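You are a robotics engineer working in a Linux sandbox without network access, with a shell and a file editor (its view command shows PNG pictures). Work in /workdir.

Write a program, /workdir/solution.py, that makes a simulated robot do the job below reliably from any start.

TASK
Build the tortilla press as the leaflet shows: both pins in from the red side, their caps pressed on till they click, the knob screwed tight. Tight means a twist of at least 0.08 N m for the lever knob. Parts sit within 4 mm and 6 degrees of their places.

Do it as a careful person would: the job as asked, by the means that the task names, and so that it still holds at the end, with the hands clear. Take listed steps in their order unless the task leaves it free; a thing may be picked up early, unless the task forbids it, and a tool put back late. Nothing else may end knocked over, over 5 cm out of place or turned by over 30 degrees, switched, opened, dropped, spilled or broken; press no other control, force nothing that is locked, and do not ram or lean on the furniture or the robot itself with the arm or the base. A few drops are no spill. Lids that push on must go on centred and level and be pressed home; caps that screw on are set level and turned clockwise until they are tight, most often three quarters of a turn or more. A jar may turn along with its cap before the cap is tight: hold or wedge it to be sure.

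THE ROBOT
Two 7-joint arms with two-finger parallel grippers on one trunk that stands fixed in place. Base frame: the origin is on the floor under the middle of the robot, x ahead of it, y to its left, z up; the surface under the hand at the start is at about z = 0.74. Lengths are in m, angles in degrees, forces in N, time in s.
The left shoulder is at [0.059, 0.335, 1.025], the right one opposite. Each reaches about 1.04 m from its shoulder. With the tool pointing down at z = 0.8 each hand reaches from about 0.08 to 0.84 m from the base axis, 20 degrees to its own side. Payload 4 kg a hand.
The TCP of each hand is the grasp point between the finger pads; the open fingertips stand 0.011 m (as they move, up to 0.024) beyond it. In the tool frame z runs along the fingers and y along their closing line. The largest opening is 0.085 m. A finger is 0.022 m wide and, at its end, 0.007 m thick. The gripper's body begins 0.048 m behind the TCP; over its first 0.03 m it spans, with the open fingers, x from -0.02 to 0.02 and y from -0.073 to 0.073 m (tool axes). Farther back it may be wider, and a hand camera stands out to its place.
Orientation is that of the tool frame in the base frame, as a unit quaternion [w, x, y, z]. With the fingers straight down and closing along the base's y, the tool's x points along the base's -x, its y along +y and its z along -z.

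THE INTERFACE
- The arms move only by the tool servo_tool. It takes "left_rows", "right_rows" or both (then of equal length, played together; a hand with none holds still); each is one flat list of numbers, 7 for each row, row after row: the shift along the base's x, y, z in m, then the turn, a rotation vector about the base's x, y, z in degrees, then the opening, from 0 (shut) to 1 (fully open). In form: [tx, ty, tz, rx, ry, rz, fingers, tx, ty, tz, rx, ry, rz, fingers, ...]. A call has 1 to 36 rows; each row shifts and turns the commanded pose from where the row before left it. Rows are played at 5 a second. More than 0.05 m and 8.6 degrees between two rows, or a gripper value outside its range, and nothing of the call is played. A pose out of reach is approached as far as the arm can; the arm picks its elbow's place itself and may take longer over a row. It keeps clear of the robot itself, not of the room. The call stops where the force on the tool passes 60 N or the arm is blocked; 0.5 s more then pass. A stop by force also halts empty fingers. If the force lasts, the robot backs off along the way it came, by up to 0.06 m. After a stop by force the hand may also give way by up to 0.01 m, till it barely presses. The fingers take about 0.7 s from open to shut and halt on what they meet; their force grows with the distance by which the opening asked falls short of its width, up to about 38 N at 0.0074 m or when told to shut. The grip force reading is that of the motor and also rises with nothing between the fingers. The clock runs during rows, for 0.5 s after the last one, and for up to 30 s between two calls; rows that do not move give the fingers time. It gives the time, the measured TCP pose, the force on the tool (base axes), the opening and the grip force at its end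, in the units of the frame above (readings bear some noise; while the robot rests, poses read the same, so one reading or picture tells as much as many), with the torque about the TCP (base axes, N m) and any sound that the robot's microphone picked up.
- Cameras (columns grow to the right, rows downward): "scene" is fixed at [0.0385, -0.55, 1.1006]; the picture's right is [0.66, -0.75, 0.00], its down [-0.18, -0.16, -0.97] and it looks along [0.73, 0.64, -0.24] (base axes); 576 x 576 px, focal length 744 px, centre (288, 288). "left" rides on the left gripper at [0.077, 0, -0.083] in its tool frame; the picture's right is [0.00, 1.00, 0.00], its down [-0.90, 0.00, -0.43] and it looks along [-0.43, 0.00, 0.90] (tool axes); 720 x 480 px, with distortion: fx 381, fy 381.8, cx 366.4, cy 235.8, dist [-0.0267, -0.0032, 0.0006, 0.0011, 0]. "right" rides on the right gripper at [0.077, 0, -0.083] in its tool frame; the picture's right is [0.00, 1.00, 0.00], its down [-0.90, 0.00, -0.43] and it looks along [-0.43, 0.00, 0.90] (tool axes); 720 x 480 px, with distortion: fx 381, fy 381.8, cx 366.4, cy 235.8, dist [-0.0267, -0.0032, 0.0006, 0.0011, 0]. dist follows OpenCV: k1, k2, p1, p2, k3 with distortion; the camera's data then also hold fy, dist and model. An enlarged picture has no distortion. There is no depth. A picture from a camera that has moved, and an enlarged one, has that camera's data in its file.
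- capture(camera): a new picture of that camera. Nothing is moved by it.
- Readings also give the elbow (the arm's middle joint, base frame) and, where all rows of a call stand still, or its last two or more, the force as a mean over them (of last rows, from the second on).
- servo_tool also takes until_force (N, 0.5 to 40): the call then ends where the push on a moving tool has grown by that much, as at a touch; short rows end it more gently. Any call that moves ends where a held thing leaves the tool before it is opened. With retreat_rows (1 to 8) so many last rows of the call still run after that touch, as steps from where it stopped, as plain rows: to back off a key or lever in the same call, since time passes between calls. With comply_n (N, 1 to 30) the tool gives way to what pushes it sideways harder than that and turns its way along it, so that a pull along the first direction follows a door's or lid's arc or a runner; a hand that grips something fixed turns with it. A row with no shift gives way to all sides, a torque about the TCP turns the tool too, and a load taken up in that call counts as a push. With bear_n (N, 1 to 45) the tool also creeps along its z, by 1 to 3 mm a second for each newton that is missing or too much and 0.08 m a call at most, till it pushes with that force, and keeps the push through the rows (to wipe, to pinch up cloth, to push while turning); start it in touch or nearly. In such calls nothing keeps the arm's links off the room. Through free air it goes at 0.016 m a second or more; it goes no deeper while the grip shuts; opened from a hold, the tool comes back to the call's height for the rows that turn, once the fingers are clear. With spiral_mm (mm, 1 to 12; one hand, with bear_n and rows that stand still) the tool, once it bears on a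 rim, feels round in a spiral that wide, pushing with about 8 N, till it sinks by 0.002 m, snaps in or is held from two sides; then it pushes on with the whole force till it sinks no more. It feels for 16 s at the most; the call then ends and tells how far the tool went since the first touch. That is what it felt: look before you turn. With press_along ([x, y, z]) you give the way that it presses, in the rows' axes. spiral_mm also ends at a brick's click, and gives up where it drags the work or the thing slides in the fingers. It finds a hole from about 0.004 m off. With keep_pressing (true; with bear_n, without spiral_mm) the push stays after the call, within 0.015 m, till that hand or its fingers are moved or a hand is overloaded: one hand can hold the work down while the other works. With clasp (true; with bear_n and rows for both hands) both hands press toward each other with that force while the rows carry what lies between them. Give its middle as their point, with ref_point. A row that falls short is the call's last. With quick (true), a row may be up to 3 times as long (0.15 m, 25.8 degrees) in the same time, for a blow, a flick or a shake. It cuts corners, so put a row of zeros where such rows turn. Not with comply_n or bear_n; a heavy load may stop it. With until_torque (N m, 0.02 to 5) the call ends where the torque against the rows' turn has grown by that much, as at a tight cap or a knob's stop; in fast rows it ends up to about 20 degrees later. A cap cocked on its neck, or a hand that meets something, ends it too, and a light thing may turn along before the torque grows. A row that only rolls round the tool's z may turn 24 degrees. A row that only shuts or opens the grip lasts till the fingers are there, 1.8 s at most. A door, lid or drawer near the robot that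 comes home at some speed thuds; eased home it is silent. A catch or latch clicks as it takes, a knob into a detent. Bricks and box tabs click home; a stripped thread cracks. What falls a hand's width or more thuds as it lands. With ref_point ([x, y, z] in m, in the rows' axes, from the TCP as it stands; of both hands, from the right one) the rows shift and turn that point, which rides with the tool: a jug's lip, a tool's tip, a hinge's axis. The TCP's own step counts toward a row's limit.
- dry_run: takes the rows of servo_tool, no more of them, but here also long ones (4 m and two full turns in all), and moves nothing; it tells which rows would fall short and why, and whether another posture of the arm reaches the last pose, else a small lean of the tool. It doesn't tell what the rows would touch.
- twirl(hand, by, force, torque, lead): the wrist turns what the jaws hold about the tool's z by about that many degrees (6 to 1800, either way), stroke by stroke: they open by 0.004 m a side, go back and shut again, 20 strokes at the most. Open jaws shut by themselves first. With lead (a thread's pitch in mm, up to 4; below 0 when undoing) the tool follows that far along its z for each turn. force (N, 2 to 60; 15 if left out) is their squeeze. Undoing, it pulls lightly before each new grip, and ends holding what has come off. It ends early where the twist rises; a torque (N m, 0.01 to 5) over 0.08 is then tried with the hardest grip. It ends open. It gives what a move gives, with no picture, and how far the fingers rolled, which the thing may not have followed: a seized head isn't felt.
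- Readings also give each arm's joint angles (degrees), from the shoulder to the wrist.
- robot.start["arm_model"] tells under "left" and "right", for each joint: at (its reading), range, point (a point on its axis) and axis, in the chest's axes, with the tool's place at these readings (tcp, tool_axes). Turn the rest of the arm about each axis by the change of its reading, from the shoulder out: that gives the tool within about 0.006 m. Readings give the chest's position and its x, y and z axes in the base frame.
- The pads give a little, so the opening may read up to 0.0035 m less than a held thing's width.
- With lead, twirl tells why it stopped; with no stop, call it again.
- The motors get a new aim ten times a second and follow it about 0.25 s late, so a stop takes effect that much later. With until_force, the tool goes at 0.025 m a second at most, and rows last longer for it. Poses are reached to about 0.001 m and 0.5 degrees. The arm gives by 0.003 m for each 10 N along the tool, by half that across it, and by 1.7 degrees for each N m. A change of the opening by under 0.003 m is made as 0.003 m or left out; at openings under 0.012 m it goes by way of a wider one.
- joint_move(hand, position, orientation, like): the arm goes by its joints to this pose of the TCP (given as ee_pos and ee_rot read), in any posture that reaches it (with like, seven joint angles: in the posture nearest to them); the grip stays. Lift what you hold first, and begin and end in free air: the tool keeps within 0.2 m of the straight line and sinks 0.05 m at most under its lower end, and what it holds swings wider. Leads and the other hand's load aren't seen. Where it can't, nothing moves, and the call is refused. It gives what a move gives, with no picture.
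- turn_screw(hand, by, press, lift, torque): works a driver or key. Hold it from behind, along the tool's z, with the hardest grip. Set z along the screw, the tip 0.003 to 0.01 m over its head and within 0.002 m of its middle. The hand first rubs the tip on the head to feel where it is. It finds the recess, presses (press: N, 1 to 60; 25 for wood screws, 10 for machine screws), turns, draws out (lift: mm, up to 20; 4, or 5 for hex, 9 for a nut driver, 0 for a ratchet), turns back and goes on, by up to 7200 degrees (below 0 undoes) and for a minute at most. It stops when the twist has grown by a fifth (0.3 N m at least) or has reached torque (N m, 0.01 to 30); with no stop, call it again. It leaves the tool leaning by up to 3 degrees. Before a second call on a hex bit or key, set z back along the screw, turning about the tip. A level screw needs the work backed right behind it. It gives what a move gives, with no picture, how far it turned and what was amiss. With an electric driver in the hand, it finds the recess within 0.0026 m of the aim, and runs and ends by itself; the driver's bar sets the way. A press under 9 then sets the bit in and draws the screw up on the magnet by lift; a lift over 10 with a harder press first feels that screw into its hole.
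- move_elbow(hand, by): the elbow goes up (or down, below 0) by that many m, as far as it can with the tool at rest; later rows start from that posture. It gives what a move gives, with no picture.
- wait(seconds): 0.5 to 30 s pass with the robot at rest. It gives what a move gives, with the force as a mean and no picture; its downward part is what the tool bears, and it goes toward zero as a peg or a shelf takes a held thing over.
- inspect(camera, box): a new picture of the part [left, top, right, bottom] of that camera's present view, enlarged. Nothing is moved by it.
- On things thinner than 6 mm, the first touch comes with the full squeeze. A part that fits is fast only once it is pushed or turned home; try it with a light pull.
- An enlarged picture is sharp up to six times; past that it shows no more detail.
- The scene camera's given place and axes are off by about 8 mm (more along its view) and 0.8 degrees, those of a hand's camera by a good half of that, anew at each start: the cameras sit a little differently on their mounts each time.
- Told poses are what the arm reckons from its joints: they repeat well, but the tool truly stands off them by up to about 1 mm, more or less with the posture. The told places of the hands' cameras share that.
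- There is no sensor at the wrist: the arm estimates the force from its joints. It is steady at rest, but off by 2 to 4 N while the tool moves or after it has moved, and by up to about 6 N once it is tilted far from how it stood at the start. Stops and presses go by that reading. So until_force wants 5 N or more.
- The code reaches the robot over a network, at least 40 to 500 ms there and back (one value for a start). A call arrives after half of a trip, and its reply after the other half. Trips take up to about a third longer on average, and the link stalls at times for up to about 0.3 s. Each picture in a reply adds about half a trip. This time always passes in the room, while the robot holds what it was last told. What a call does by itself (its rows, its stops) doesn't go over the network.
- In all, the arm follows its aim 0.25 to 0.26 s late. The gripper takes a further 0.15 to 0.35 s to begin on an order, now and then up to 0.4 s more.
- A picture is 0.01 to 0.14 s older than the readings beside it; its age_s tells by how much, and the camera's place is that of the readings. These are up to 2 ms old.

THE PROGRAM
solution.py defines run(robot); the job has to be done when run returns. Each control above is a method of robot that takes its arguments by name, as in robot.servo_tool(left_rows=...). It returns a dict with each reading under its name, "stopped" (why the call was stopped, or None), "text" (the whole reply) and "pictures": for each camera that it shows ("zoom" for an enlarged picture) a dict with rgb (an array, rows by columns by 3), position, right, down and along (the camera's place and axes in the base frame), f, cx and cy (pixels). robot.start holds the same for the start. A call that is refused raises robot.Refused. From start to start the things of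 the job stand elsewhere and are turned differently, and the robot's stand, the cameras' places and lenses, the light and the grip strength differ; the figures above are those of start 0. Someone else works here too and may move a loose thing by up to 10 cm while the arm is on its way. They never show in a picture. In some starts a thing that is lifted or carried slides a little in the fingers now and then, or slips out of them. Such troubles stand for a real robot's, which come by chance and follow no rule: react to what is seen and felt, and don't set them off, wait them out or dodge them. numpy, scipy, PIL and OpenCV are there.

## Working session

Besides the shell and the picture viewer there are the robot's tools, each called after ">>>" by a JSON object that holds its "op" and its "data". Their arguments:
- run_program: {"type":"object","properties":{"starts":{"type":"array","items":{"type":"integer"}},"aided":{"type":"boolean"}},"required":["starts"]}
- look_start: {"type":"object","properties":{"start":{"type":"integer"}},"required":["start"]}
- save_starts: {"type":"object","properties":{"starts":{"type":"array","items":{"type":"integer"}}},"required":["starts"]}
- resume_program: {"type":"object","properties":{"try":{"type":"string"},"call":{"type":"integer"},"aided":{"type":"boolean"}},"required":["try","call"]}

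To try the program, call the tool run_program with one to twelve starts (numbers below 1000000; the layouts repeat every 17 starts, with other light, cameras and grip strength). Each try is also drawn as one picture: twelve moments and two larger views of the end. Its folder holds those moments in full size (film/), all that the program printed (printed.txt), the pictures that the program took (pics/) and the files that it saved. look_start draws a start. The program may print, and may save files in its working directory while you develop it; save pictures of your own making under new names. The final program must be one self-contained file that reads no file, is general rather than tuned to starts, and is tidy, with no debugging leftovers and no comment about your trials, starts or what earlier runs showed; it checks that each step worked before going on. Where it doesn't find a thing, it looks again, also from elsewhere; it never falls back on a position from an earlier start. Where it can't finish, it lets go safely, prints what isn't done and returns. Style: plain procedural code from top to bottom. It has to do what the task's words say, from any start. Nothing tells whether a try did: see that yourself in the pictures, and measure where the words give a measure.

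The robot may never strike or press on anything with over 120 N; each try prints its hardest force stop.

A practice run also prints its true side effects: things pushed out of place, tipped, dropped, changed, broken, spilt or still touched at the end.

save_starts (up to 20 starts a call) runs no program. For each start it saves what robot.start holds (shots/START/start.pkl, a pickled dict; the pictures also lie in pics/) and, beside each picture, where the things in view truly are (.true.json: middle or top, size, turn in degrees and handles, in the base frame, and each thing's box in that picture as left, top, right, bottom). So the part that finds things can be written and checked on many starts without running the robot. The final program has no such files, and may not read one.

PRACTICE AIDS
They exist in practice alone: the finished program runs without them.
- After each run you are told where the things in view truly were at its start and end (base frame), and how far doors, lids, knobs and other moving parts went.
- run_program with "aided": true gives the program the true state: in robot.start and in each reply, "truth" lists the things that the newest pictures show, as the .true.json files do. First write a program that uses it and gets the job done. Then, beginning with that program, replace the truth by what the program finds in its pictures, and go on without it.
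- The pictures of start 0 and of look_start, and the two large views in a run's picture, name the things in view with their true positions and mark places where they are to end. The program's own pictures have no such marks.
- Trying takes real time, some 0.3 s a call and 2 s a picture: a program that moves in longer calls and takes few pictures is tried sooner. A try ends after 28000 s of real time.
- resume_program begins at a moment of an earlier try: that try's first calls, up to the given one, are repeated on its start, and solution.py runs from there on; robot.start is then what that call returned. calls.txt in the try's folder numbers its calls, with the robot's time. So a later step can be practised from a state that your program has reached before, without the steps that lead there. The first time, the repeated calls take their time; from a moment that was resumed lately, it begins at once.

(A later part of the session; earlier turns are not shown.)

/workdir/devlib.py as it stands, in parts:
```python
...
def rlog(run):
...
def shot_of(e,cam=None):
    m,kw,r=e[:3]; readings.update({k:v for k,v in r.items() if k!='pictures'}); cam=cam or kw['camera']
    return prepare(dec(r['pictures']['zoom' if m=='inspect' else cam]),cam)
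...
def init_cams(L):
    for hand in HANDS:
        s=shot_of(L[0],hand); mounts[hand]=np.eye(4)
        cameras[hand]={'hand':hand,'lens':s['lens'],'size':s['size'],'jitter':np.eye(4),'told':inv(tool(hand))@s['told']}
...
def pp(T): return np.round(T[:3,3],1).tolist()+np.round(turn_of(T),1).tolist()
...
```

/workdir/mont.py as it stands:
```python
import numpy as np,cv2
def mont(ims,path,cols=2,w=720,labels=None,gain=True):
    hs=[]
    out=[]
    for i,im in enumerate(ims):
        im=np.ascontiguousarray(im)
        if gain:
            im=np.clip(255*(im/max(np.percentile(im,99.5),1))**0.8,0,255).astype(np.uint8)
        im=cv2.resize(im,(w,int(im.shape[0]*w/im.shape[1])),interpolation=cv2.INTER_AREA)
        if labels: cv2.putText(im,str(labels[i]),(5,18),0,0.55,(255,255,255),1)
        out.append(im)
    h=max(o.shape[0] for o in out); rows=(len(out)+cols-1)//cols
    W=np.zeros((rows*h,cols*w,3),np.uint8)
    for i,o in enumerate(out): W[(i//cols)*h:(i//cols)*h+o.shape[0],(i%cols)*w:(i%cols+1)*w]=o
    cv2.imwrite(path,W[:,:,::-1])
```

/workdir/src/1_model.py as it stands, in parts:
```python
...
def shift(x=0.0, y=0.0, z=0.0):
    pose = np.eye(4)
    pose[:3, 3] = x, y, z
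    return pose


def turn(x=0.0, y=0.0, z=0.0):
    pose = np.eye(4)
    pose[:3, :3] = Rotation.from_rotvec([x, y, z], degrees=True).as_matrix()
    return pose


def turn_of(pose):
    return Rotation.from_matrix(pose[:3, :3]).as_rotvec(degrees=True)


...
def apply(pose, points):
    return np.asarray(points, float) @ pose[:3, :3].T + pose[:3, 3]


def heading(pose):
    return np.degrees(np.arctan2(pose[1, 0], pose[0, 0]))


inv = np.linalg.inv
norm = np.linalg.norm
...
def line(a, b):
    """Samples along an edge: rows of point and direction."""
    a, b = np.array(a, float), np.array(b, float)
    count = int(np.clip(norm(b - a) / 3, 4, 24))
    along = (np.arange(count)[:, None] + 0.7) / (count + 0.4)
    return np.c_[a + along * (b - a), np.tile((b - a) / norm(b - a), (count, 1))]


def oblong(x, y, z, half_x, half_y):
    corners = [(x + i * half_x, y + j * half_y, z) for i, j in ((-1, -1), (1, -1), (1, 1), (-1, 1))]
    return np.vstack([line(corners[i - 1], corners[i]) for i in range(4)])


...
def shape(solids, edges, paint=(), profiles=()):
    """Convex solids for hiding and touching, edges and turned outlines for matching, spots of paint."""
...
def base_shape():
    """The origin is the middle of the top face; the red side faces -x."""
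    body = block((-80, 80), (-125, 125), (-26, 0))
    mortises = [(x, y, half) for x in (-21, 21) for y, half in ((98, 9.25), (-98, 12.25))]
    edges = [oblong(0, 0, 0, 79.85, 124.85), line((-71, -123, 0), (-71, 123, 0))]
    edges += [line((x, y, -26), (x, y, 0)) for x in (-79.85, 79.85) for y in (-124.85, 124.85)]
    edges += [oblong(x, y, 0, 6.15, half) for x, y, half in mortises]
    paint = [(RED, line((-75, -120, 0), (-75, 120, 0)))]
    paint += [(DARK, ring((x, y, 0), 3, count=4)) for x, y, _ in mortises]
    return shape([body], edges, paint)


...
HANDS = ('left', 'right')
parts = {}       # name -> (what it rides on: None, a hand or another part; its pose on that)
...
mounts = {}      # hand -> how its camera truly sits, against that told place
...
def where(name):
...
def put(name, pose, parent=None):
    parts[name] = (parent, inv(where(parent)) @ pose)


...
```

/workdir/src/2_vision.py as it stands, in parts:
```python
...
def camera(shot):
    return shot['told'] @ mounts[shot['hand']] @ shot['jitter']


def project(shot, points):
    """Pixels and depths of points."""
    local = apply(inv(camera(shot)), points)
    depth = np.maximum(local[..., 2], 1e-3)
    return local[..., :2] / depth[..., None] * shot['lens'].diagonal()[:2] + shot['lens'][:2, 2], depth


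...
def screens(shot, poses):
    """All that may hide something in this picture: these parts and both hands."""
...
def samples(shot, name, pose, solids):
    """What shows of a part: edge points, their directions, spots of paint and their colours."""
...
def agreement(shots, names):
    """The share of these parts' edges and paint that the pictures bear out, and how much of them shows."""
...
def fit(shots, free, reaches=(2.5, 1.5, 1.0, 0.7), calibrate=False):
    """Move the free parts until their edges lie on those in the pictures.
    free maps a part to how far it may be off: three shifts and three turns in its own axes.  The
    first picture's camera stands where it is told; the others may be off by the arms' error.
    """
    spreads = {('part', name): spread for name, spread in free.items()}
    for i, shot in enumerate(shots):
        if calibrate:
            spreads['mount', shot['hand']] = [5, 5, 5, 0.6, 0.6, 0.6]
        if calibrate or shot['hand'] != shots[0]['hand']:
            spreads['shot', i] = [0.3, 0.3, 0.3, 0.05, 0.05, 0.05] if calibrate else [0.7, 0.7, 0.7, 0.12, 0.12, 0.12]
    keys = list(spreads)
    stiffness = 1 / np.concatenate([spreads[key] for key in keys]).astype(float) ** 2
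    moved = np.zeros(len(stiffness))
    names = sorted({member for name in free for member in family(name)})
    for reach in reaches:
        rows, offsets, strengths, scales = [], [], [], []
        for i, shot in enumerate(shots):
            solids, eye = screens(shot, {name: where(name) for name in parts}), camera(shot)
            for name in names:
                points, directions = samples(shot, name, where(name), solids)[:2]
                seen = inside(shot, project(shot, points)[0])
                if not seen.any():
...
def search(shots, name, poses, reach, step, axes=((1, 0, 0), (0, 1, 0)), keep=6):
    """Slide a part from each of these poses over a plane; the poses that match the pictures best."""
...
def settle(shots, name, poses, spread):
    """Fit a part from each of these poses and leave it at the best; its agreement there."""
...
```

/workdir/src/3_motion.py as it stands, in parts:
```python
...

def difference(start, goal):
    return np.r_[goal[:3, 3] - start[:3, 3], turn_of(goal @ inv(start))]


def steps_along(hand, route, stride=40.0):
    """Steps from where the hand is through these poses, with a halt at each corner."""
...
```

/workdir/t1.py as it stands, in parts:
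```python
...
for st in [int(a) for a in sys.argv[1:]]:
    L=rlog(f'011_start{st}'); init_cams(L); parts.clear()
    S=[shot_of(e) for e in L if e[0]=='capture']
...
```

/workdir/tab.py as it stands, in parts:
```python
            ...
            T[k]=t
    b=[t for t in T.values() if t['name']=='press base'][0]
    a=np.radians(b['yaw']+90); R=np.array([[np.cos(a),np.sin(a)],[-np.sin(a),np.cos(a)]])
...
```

View /workdir/pics/m0.png

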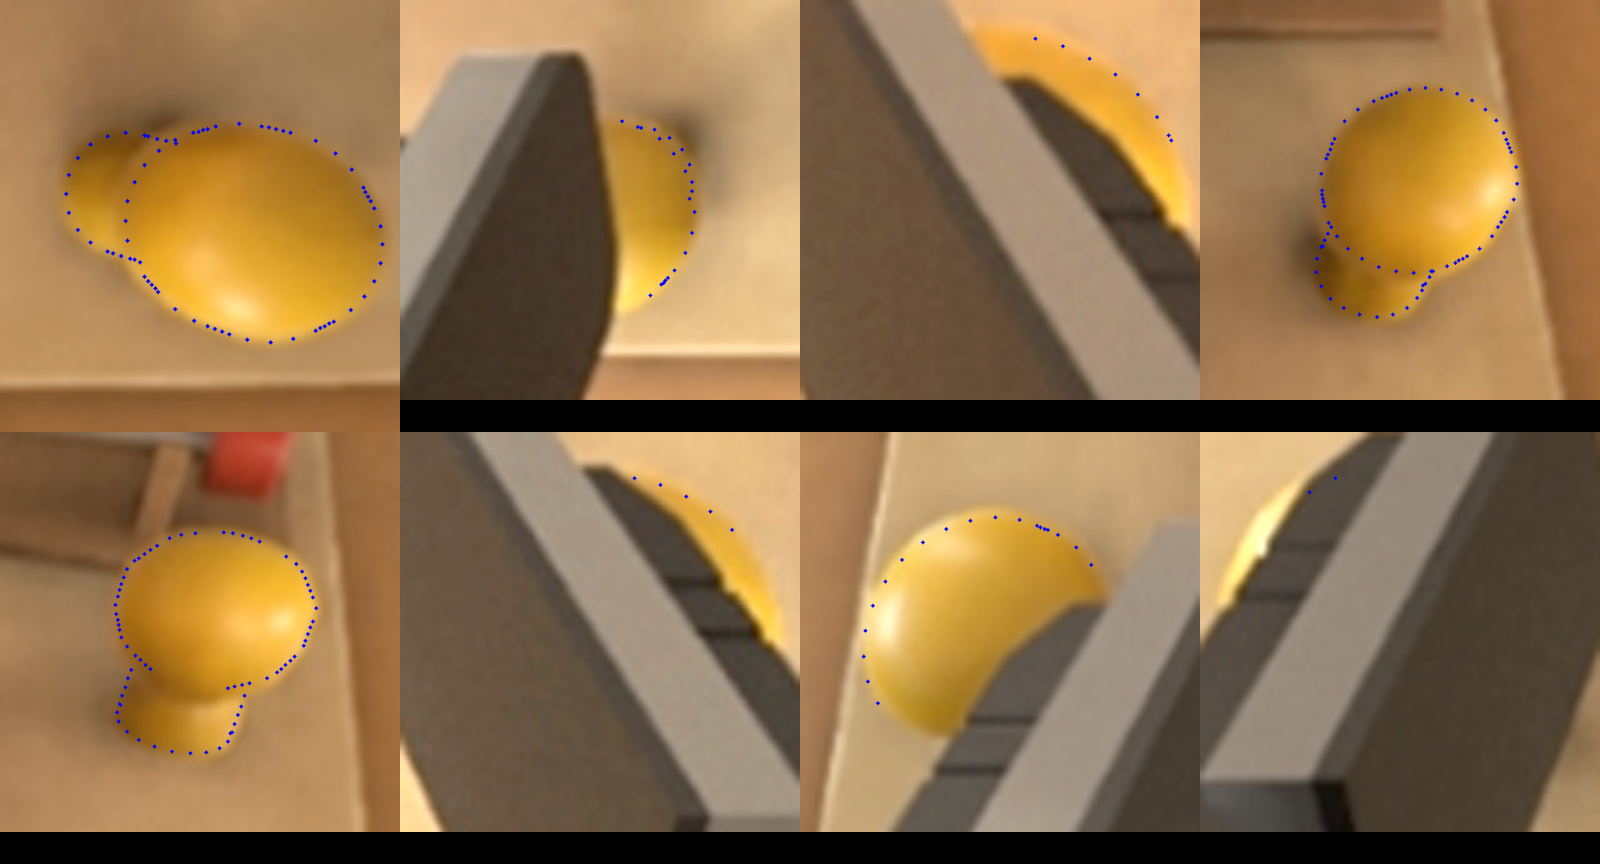

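```bash
cd /workdir && cat >> devlib.py <<'E'
def crop(s,point,half=40,z=6,names=None):
    u=project(s,np.array(point,float))[0].astype(int); o=np.maximum(u-half,0)
    im=s['rgb'][o[1]:o[1]+2*half,o[0]:o[0]+2*half]
    if min(im.shape[:2])<5: return np.zeros((2*half*z,2*half*z,3),np.uint8)
    im=np.clip(255*(im/max(np.percentile(im,99.5),1))**.8,0,255).astype(np.uint8)
    im=cv2.resize(im,None,fx=z,fy=z,interpolation=cv2.INTER_CUBIC); sol=screens(s,{n:where(n) for n in parts})
    for n in names or parts:
        for q in (project(s,samples(s,n,where(n),sol)[0])[0]-o+.5)*z:
            if abs(q).max()<5000: cv2.circle(im,(int(q[0]),int(q[1])),2,(0,0,255),-1)
    return im
E
cat > t2.py <<'E'
from devlib import *
st=8
L=rlog(f'011_start{st}'); init_cams(L); parts.clear()
S=[shot_of(e) for e in L if e[0]=='capture']
print([round(s['grain'],4) for s in S],[e[2]['pictures'][e[1]['camera']]['f'] for e in L if e[0]=='capture'])
put('base',shift(711,47,774))
for k in range(3):
    fit(S,{'base':[8,8,3,.1,.1,2]},reaches=(12,8,5,3,2,1.2,.8,.7) if k==0 else (1.5,1,.7),calibrate=True)
    print(pp(where('base')),np.round([agreement([s],['base']) for s in S],2),{h:pp(mounts[h]) for h in HANDS})
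ims=[crop(s,apply(where('base'),p),45,4) for s in (S[0],S[3],S[4]) for p in ((-70,115,0),(70,115,0),(0,98,0),(-70,-115,0))]
mont(ims,'pics/m0.png',cols=4,w=360,gain=False)
E
python t2.py
```

```text
[0.0252, 0.0272, 0.0275, 0.0297, 0.0316, 0.0248, 0.0262, 0.0264] [381.0, 381.0, 381.0, 381.0, 381.0, 381.0, 381.0, 381.0]
[710.9, 45.7, 771.9, -0.0, 0.0, -0.0] [0.75 0.71 0.67 0.64 0.8  0.82 0.7  0.83] {'left': [-1.6, 4.5, 0.5, -0.2, -0.1, 0.1], 'right': [-4.6, 1.8, -6.2, -0.2, 0.0, 0.2]}
[710.9, 45.8, 771.9, -0.0, 0.1, -0.0] [0.75 0.7  0.66 0.64 0.77 0.83 0.71 0.85] {'left': [-0.8, 4.7, 0.2, -0.2, -0.3, 0.1], 'right': [-4.6, 1.4, -6.4, -0.2, 0.0, 0.2]}
[710.9, 45.9, 771.9, -0.0, 0.1, -0.0] [0.75 0.7  0.7  0.66 0.76 0.83 0.72 0.85] {'left': [-0.8, 4.5, 0.2, -0.2, -0.3, 0.0], 'right': [-4.5, 1.3, -6.5, -0.2, -0.0, 0.2]}
```

View /workdir/pics/m0.png

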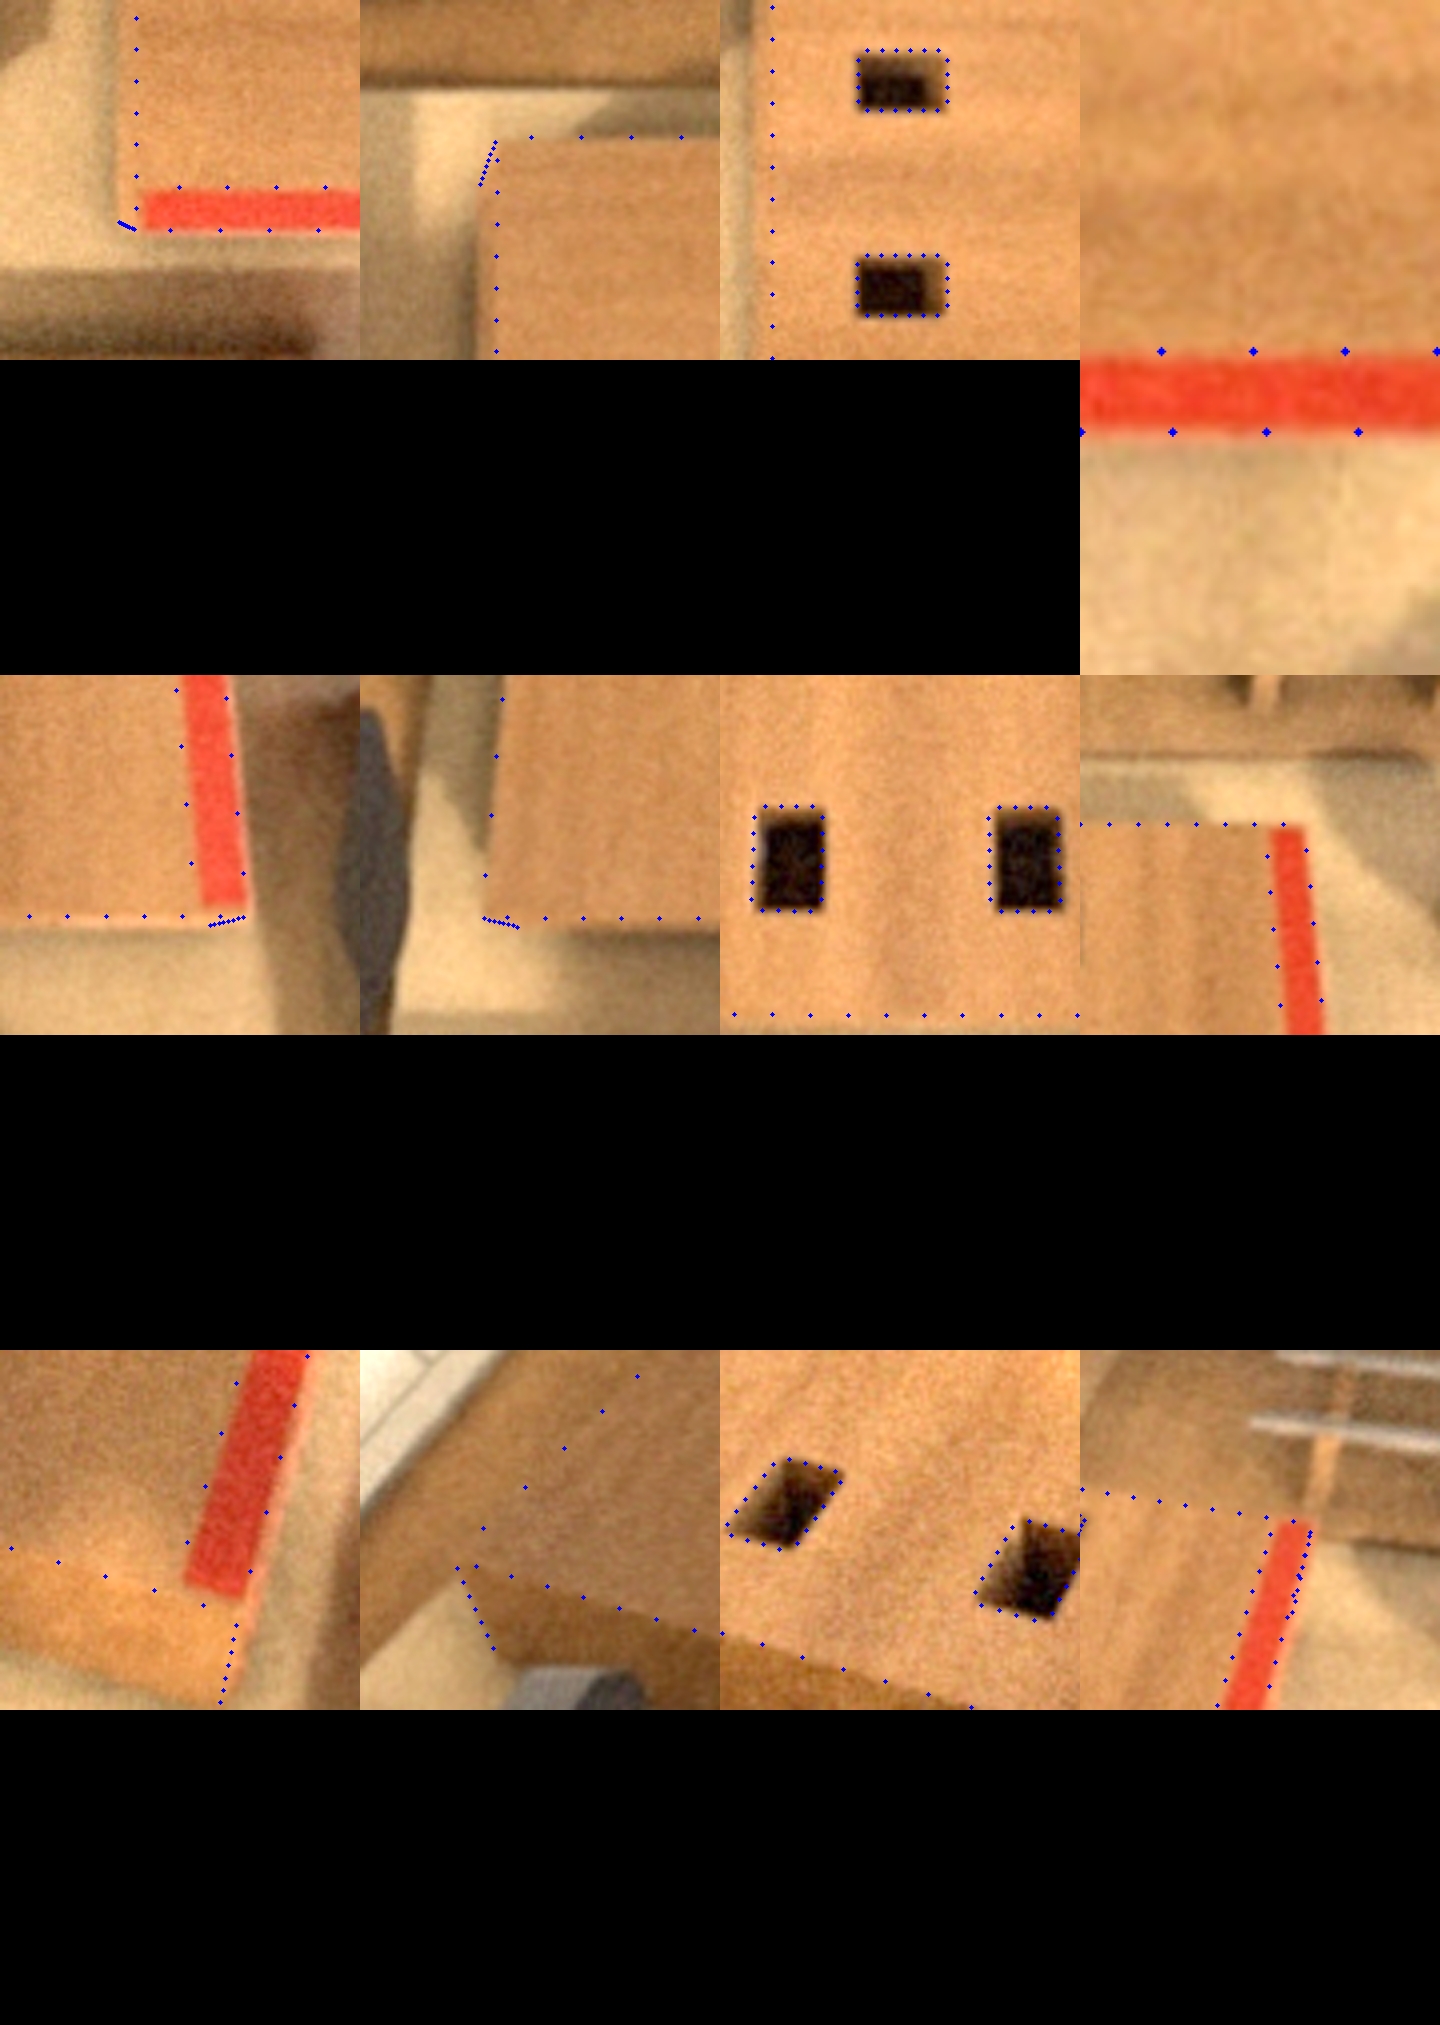

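```bash
cd /workdir && python - <<'E'
s=open('src/1_model.py').read()
s=s.replace('''    edges = [oblong(0, 0, 0, 79.85, 124.85), line((-71, -123, 0), (-71, 123, 0))]
    edges += [line((x, y, -26), (x, y, 0)) for x in (-79.85, 79.85) for y in (-124.85, 124.85)]
''','''    edges = [line((x, -123, 0), (x, 123, 0)) for x in (-79, -71, 79.85)]
    edges += [line((-70, y, 0), (80, y, 0)) for y in (-124.85, 124.85)]
''')
open('src/1_model.py','w').write(s)
s=open('src/2_vision.py').read()
s=s.replace("[0.3, 0.3, 0.3, 0.05, 0.05, 0.05] if calibrate else [0.7, 0.7, 0.7, 0.12, 0.12, 0.12]","[0.6, 0.6, 0.6, 0.1, 0.1, 0.1]")
open('src/2_vision.py','w').write(s)
E
cat > t2.py <<'E'
from devlib import *
for st in (2,4,6,7,0,3,5,8):
    L=rlog(f'011_start{st}'); init_cams(L); parts.clear()
    S=[shot_of(e) for e in L if e[0]=='capture']
    tr=[t for t in L[0][2]['truth'] if t['name']=='press base'][0]['centre']
    for zs in (5,.5):
        put('base',shift(tr[0]*1000+2,tr[1]*1000-3,774))
        for h in HANDS: mounts[h]=np.eye(4)
        for s in S: s['jitter']=np.eye(4)
        fit(S,{'base':[8,8,zs,.05,.05,2]},reaches=(12,8,5,3,2,1.2,.8,.7),calibrate=True)
        print(st,tr[:2],pp(where('base')),np.round([agreement([s],['base']) for s in S],2),np.round([norm(s['jitter'][:3,3]) for s in S],1))
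E
python t2.py
```

```text
2 [0.71, 0.07] [710.2, 69.6, 773.1, 0.0, 0.0, -0.1] [0.98 0.97 0.96 0.95 0.93 0.93 0.96 0.9 ] [0.2 0.3 0.2 0.1 0.3 0.2 0.2 0.3]
2 [0.71, 0.07] [710.2, 69.6, 773.8, 0.0, 0.0, -0.1] [0.98 0.98 0.96 0.95 0.93 0.93 0.96 0.9 ] [0.3 0.3 0.1 0.1 0.4 0.1 0.1 0.3]
4 [0.71, 0.07] [711.5, 69.2, 771.6, -0.0, 0.0, 0.2] [0.83 0.93 0.92 0.61 0.85 0.72 0.78 0.75] [0.2 0.3 0.2 0.3 0.7 0.5 0.6 0.3]
4 [0.71, 0.07] [711.4, 69.1, 773.6, 0.0, 0.0, 0.0] [0.88 0.93 0.91 0.68 0.85 0.95 0.91 0.87] [0.3 0.2 0.1 0.6 0.9 0.4 0.2 0.2]
6 [0.71, 0.07] [710.3, 69.3, 773.1, -0.0, 0.0, -0.1] [0.87 0.98 0.95 0.9  0.95 0.96 0.98 0.93] [0.3 0.1 0.  0.1 0.3 0.1 0.2 0.2]
6 [0.71, 0.07] [710.3, 69.3, 773.8, -0.0, 0.0, -0.1] [0.87 0.98 0.95 0.9  0.94 0.96 0.98 0.93] [0.4 0.2 0.1 0.1 0.4 0.  0.2 0.3]
7 [0.71, 0.07] [710.4, 69.1, 773.4, -0.0, 0.0, -0.2] [0.79 0.94 0.89 0.79 0.88 0.91 0.88 0.88] [0.1 0.3 0.3 0.4 0.4 0.1 0.2 0.2]
7 [0.71, 0.07] [710.4, 69.1, 773.9, -0.0, 0.0, -0.2] [0.8  0.94 0.89 0.79 0.88 0.91 0.88 0.88] [0.2 0.3 0.2 0.4 0.4 0.1 0.1 0.2]
0 [0.712, 0.07] [712.0, 70.2, 774.3, -0.0, 0.0, 0.6] [0.95 0.71 0.99 0.97 0.98 0.5  0.   0.  ] [0.4 0.3 0.3 0.1 0.6 0.6 0.8 1.3]
0 [0.712, 0.07] [712.0, 70.2, 774.1, -0.0, 0.0, 0.6] [0.94 0.69 0.99 0.97 0.98 0.51 0.   0.  ] [0.4 0.3 0.3 0.1 0.5 0.5 0.8 1.3]
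3 [0.708, 0.062] [708.6, 62.3, 773.4, 0.0, 0.0, 0.0] [0.9  0.97 0.91 0.93 0.92 0.94 0.92 0.93] [0.2 0.3 0.4 0.1 0.4 0.5 0.4 0.2]
3 [0.708, 0.062] [708.6, 62.3, 773.9, 0.0, 0.0, 0.1] [0.89 0.97 0.91 0.92 0.92 0.94 0.92 0.93] [0.2 0.3 0.3 0.1 0.5 0.5 0.3 0.3]
5 [0.712, 0.034] [712.1, 33.6, 772.5, -0.0, 0.0, -0.0] [0.92 0.94 0.98 0.92 0.95 0.91 0.9  0.96] [0.1 0.2 0.2 0.2 0.4 0.4 0.3 0.1]
5 [0.712, 0.034] [712.1, 33.6, 773.6, -0.0, 0.0, 0.0] [0.92 0.94 0.98 0.92 0.95 0.91 0.9  0.96] [0.3 0.2 0.2 0.3 0.6 0.3 0.2 0.1]
8 [0.711, 0.047] [710.5, 46.1, 772.2, 0.0, 0.0, -0.0] [0.84 0.79 0.93 0.82 0.92 0.94 0.84 0.89] [0.2 0.3 0.5 0.5 0.3 0.8 0.5 0.5]
8 [0.711, 0.047] [710.6, 46.1, 773.5, 0.0, 0.0, 0.0] [0.85 0.79 0.93 0.81 0.92 0.94 0.83 0.89] [0.5 0.4 0.4 0.5 0.5 0.7 0.5 0.7]
```

```bash
cd /workdir && python - <<'E'
s=open('src/2_vision.py').read()
s=s.replace('''    moved = np.zeros(len(stiffness))
''','''    moved = np.concatenate([difference(np.eye(4), shots[which]['jitter']) if what == 'shot' else np.zeros(6)
                            for what, which in keys])
''')
open('src/2_vision.py','w').write(s)
s=open('src/3_motion.py').read()
d='''def difference(start, goal):
    return np.r_[goal[:3, 3] - start[:3, 3], turn_of(goal @ inv(start))]


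'''
s=s.replace(d,''); open('src/3_motion.py','w').write(s)
s=open('src/1_model.py').read()
s=s.replace("def heading(",d+"def heading("); open('src/1_model.py','w').write(s)
E
cat > t2.py <<'E'
from devlib import *
for st in (2,4,6,7,0,3,5,8):
    L=rlog(f'011_start{st}'); init_cams(L); parts.clear()
    S=[shot_of(e) for e in L if e[0]=='capture']
    tr=[t for t in L[0][2]['truth'] if t['name']=='press base'][0]['centre']
    base=shift(tr[0]*1000+2,tr[1]*1000-3,774); put('base',base); sc=[]
    for shot in S:
        sc.append(settle([shot],'base',search([shot],'base',[base@turn(z=a) for a in (-2,-1,0,1,2)],27,3),[6,6,6,.7,.7,1.5]))
        shot['jitter']=inv(camera(shot))@base@inv(where('base'))@camera(shot)
    put('base',base)
    fit(S,{'base':[8,8,.5,.05,.05,2]},calibrate=True)
    print(st,tr[:2],pp(where('base')),np.round(sc,2),np.round([agreement([s],['base']) for s in S],2),np.round([norm(s['jitter'][:3,3]) for s in S],1).max())
E
python t2.py
```

```text
2 [0.71, 0.07] [710.2, 69.6, 773.8, 0.0, 0.0, -0.1] [0.98 0.97 0.97 0.95 0.94 0.93 0.96 0.88] [0.98 0.98 0.96 0.95 0.93 0.94 0.96 0.9 ] 0.4
4 [0.71, 0.07] [711.1, 69.6, 773.6, 0.0, 0.0, 0.1] [0.84 0.92 0.9  0.91 0.89 0.95 0.92 0.87] [0.88 0.93 0.91 0.91 0.86 0.95 0.91 0.88] 0.6
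6 [0.71, 0.07] [710.3, 69.3, 773.8, -0.0, 0.0, -0.1] [0.88 0.98 0.95 0.9  0.94 0.96 0.98 0.93] [0.86 0.98 0.95 0.9  0.94 0.96 0.98 0.93] 0.5
7 [0.71, 0.07] [710.3, 69.1, 773.9, -0.0, 0.0, -0.2] [0.8  0.94 0.9  0.78 0.88 0.92 0.91 0.88] [0.8  0.94 0.89 0.79 0.88 0.91 0.88 0.88] 0.4
0 [0.712, 0.07] [712.1, 70.3, 773.8, 0.0, 0.0, 0.7] [0.94 0.91 0.99 0.97 0.99 0.95 0.91 0.88] [0.94 0.91 0.99 0.97 0.98 0.94 0.91 0.88] 0.5
3 [0.708, 0.062] [708.6, 62.3, 773.9, 0.0, 0.0, 0.1] [0.91 0.83 0.94 0.92 0.92 0.62 0.79 0.74] [0.89 0.97 0.9  0.92 0.92 0.94 0.92 0.93] 0.5
5 [0.712, 0.034] [712.2, 33.6, 773.6, -0.0, 0.0, 0.0] [0.9  0.89 0.98 0.88 0.95 0.91 0.88 0.95] [0.91 0.94 0.98 0.91 0.95 0.91 0.91 0.96] 0.5
8 [0.711, 0.047] [710.5, 46.0, 773.5, 0.0, 0.0, 0.0] [0.83 0.85 0.94 0.8  0.92 0.75 0.84 0.89] [0.84 0.79 0.93 0.83 0.92 0.94 0.84 0.89] 0.7
```

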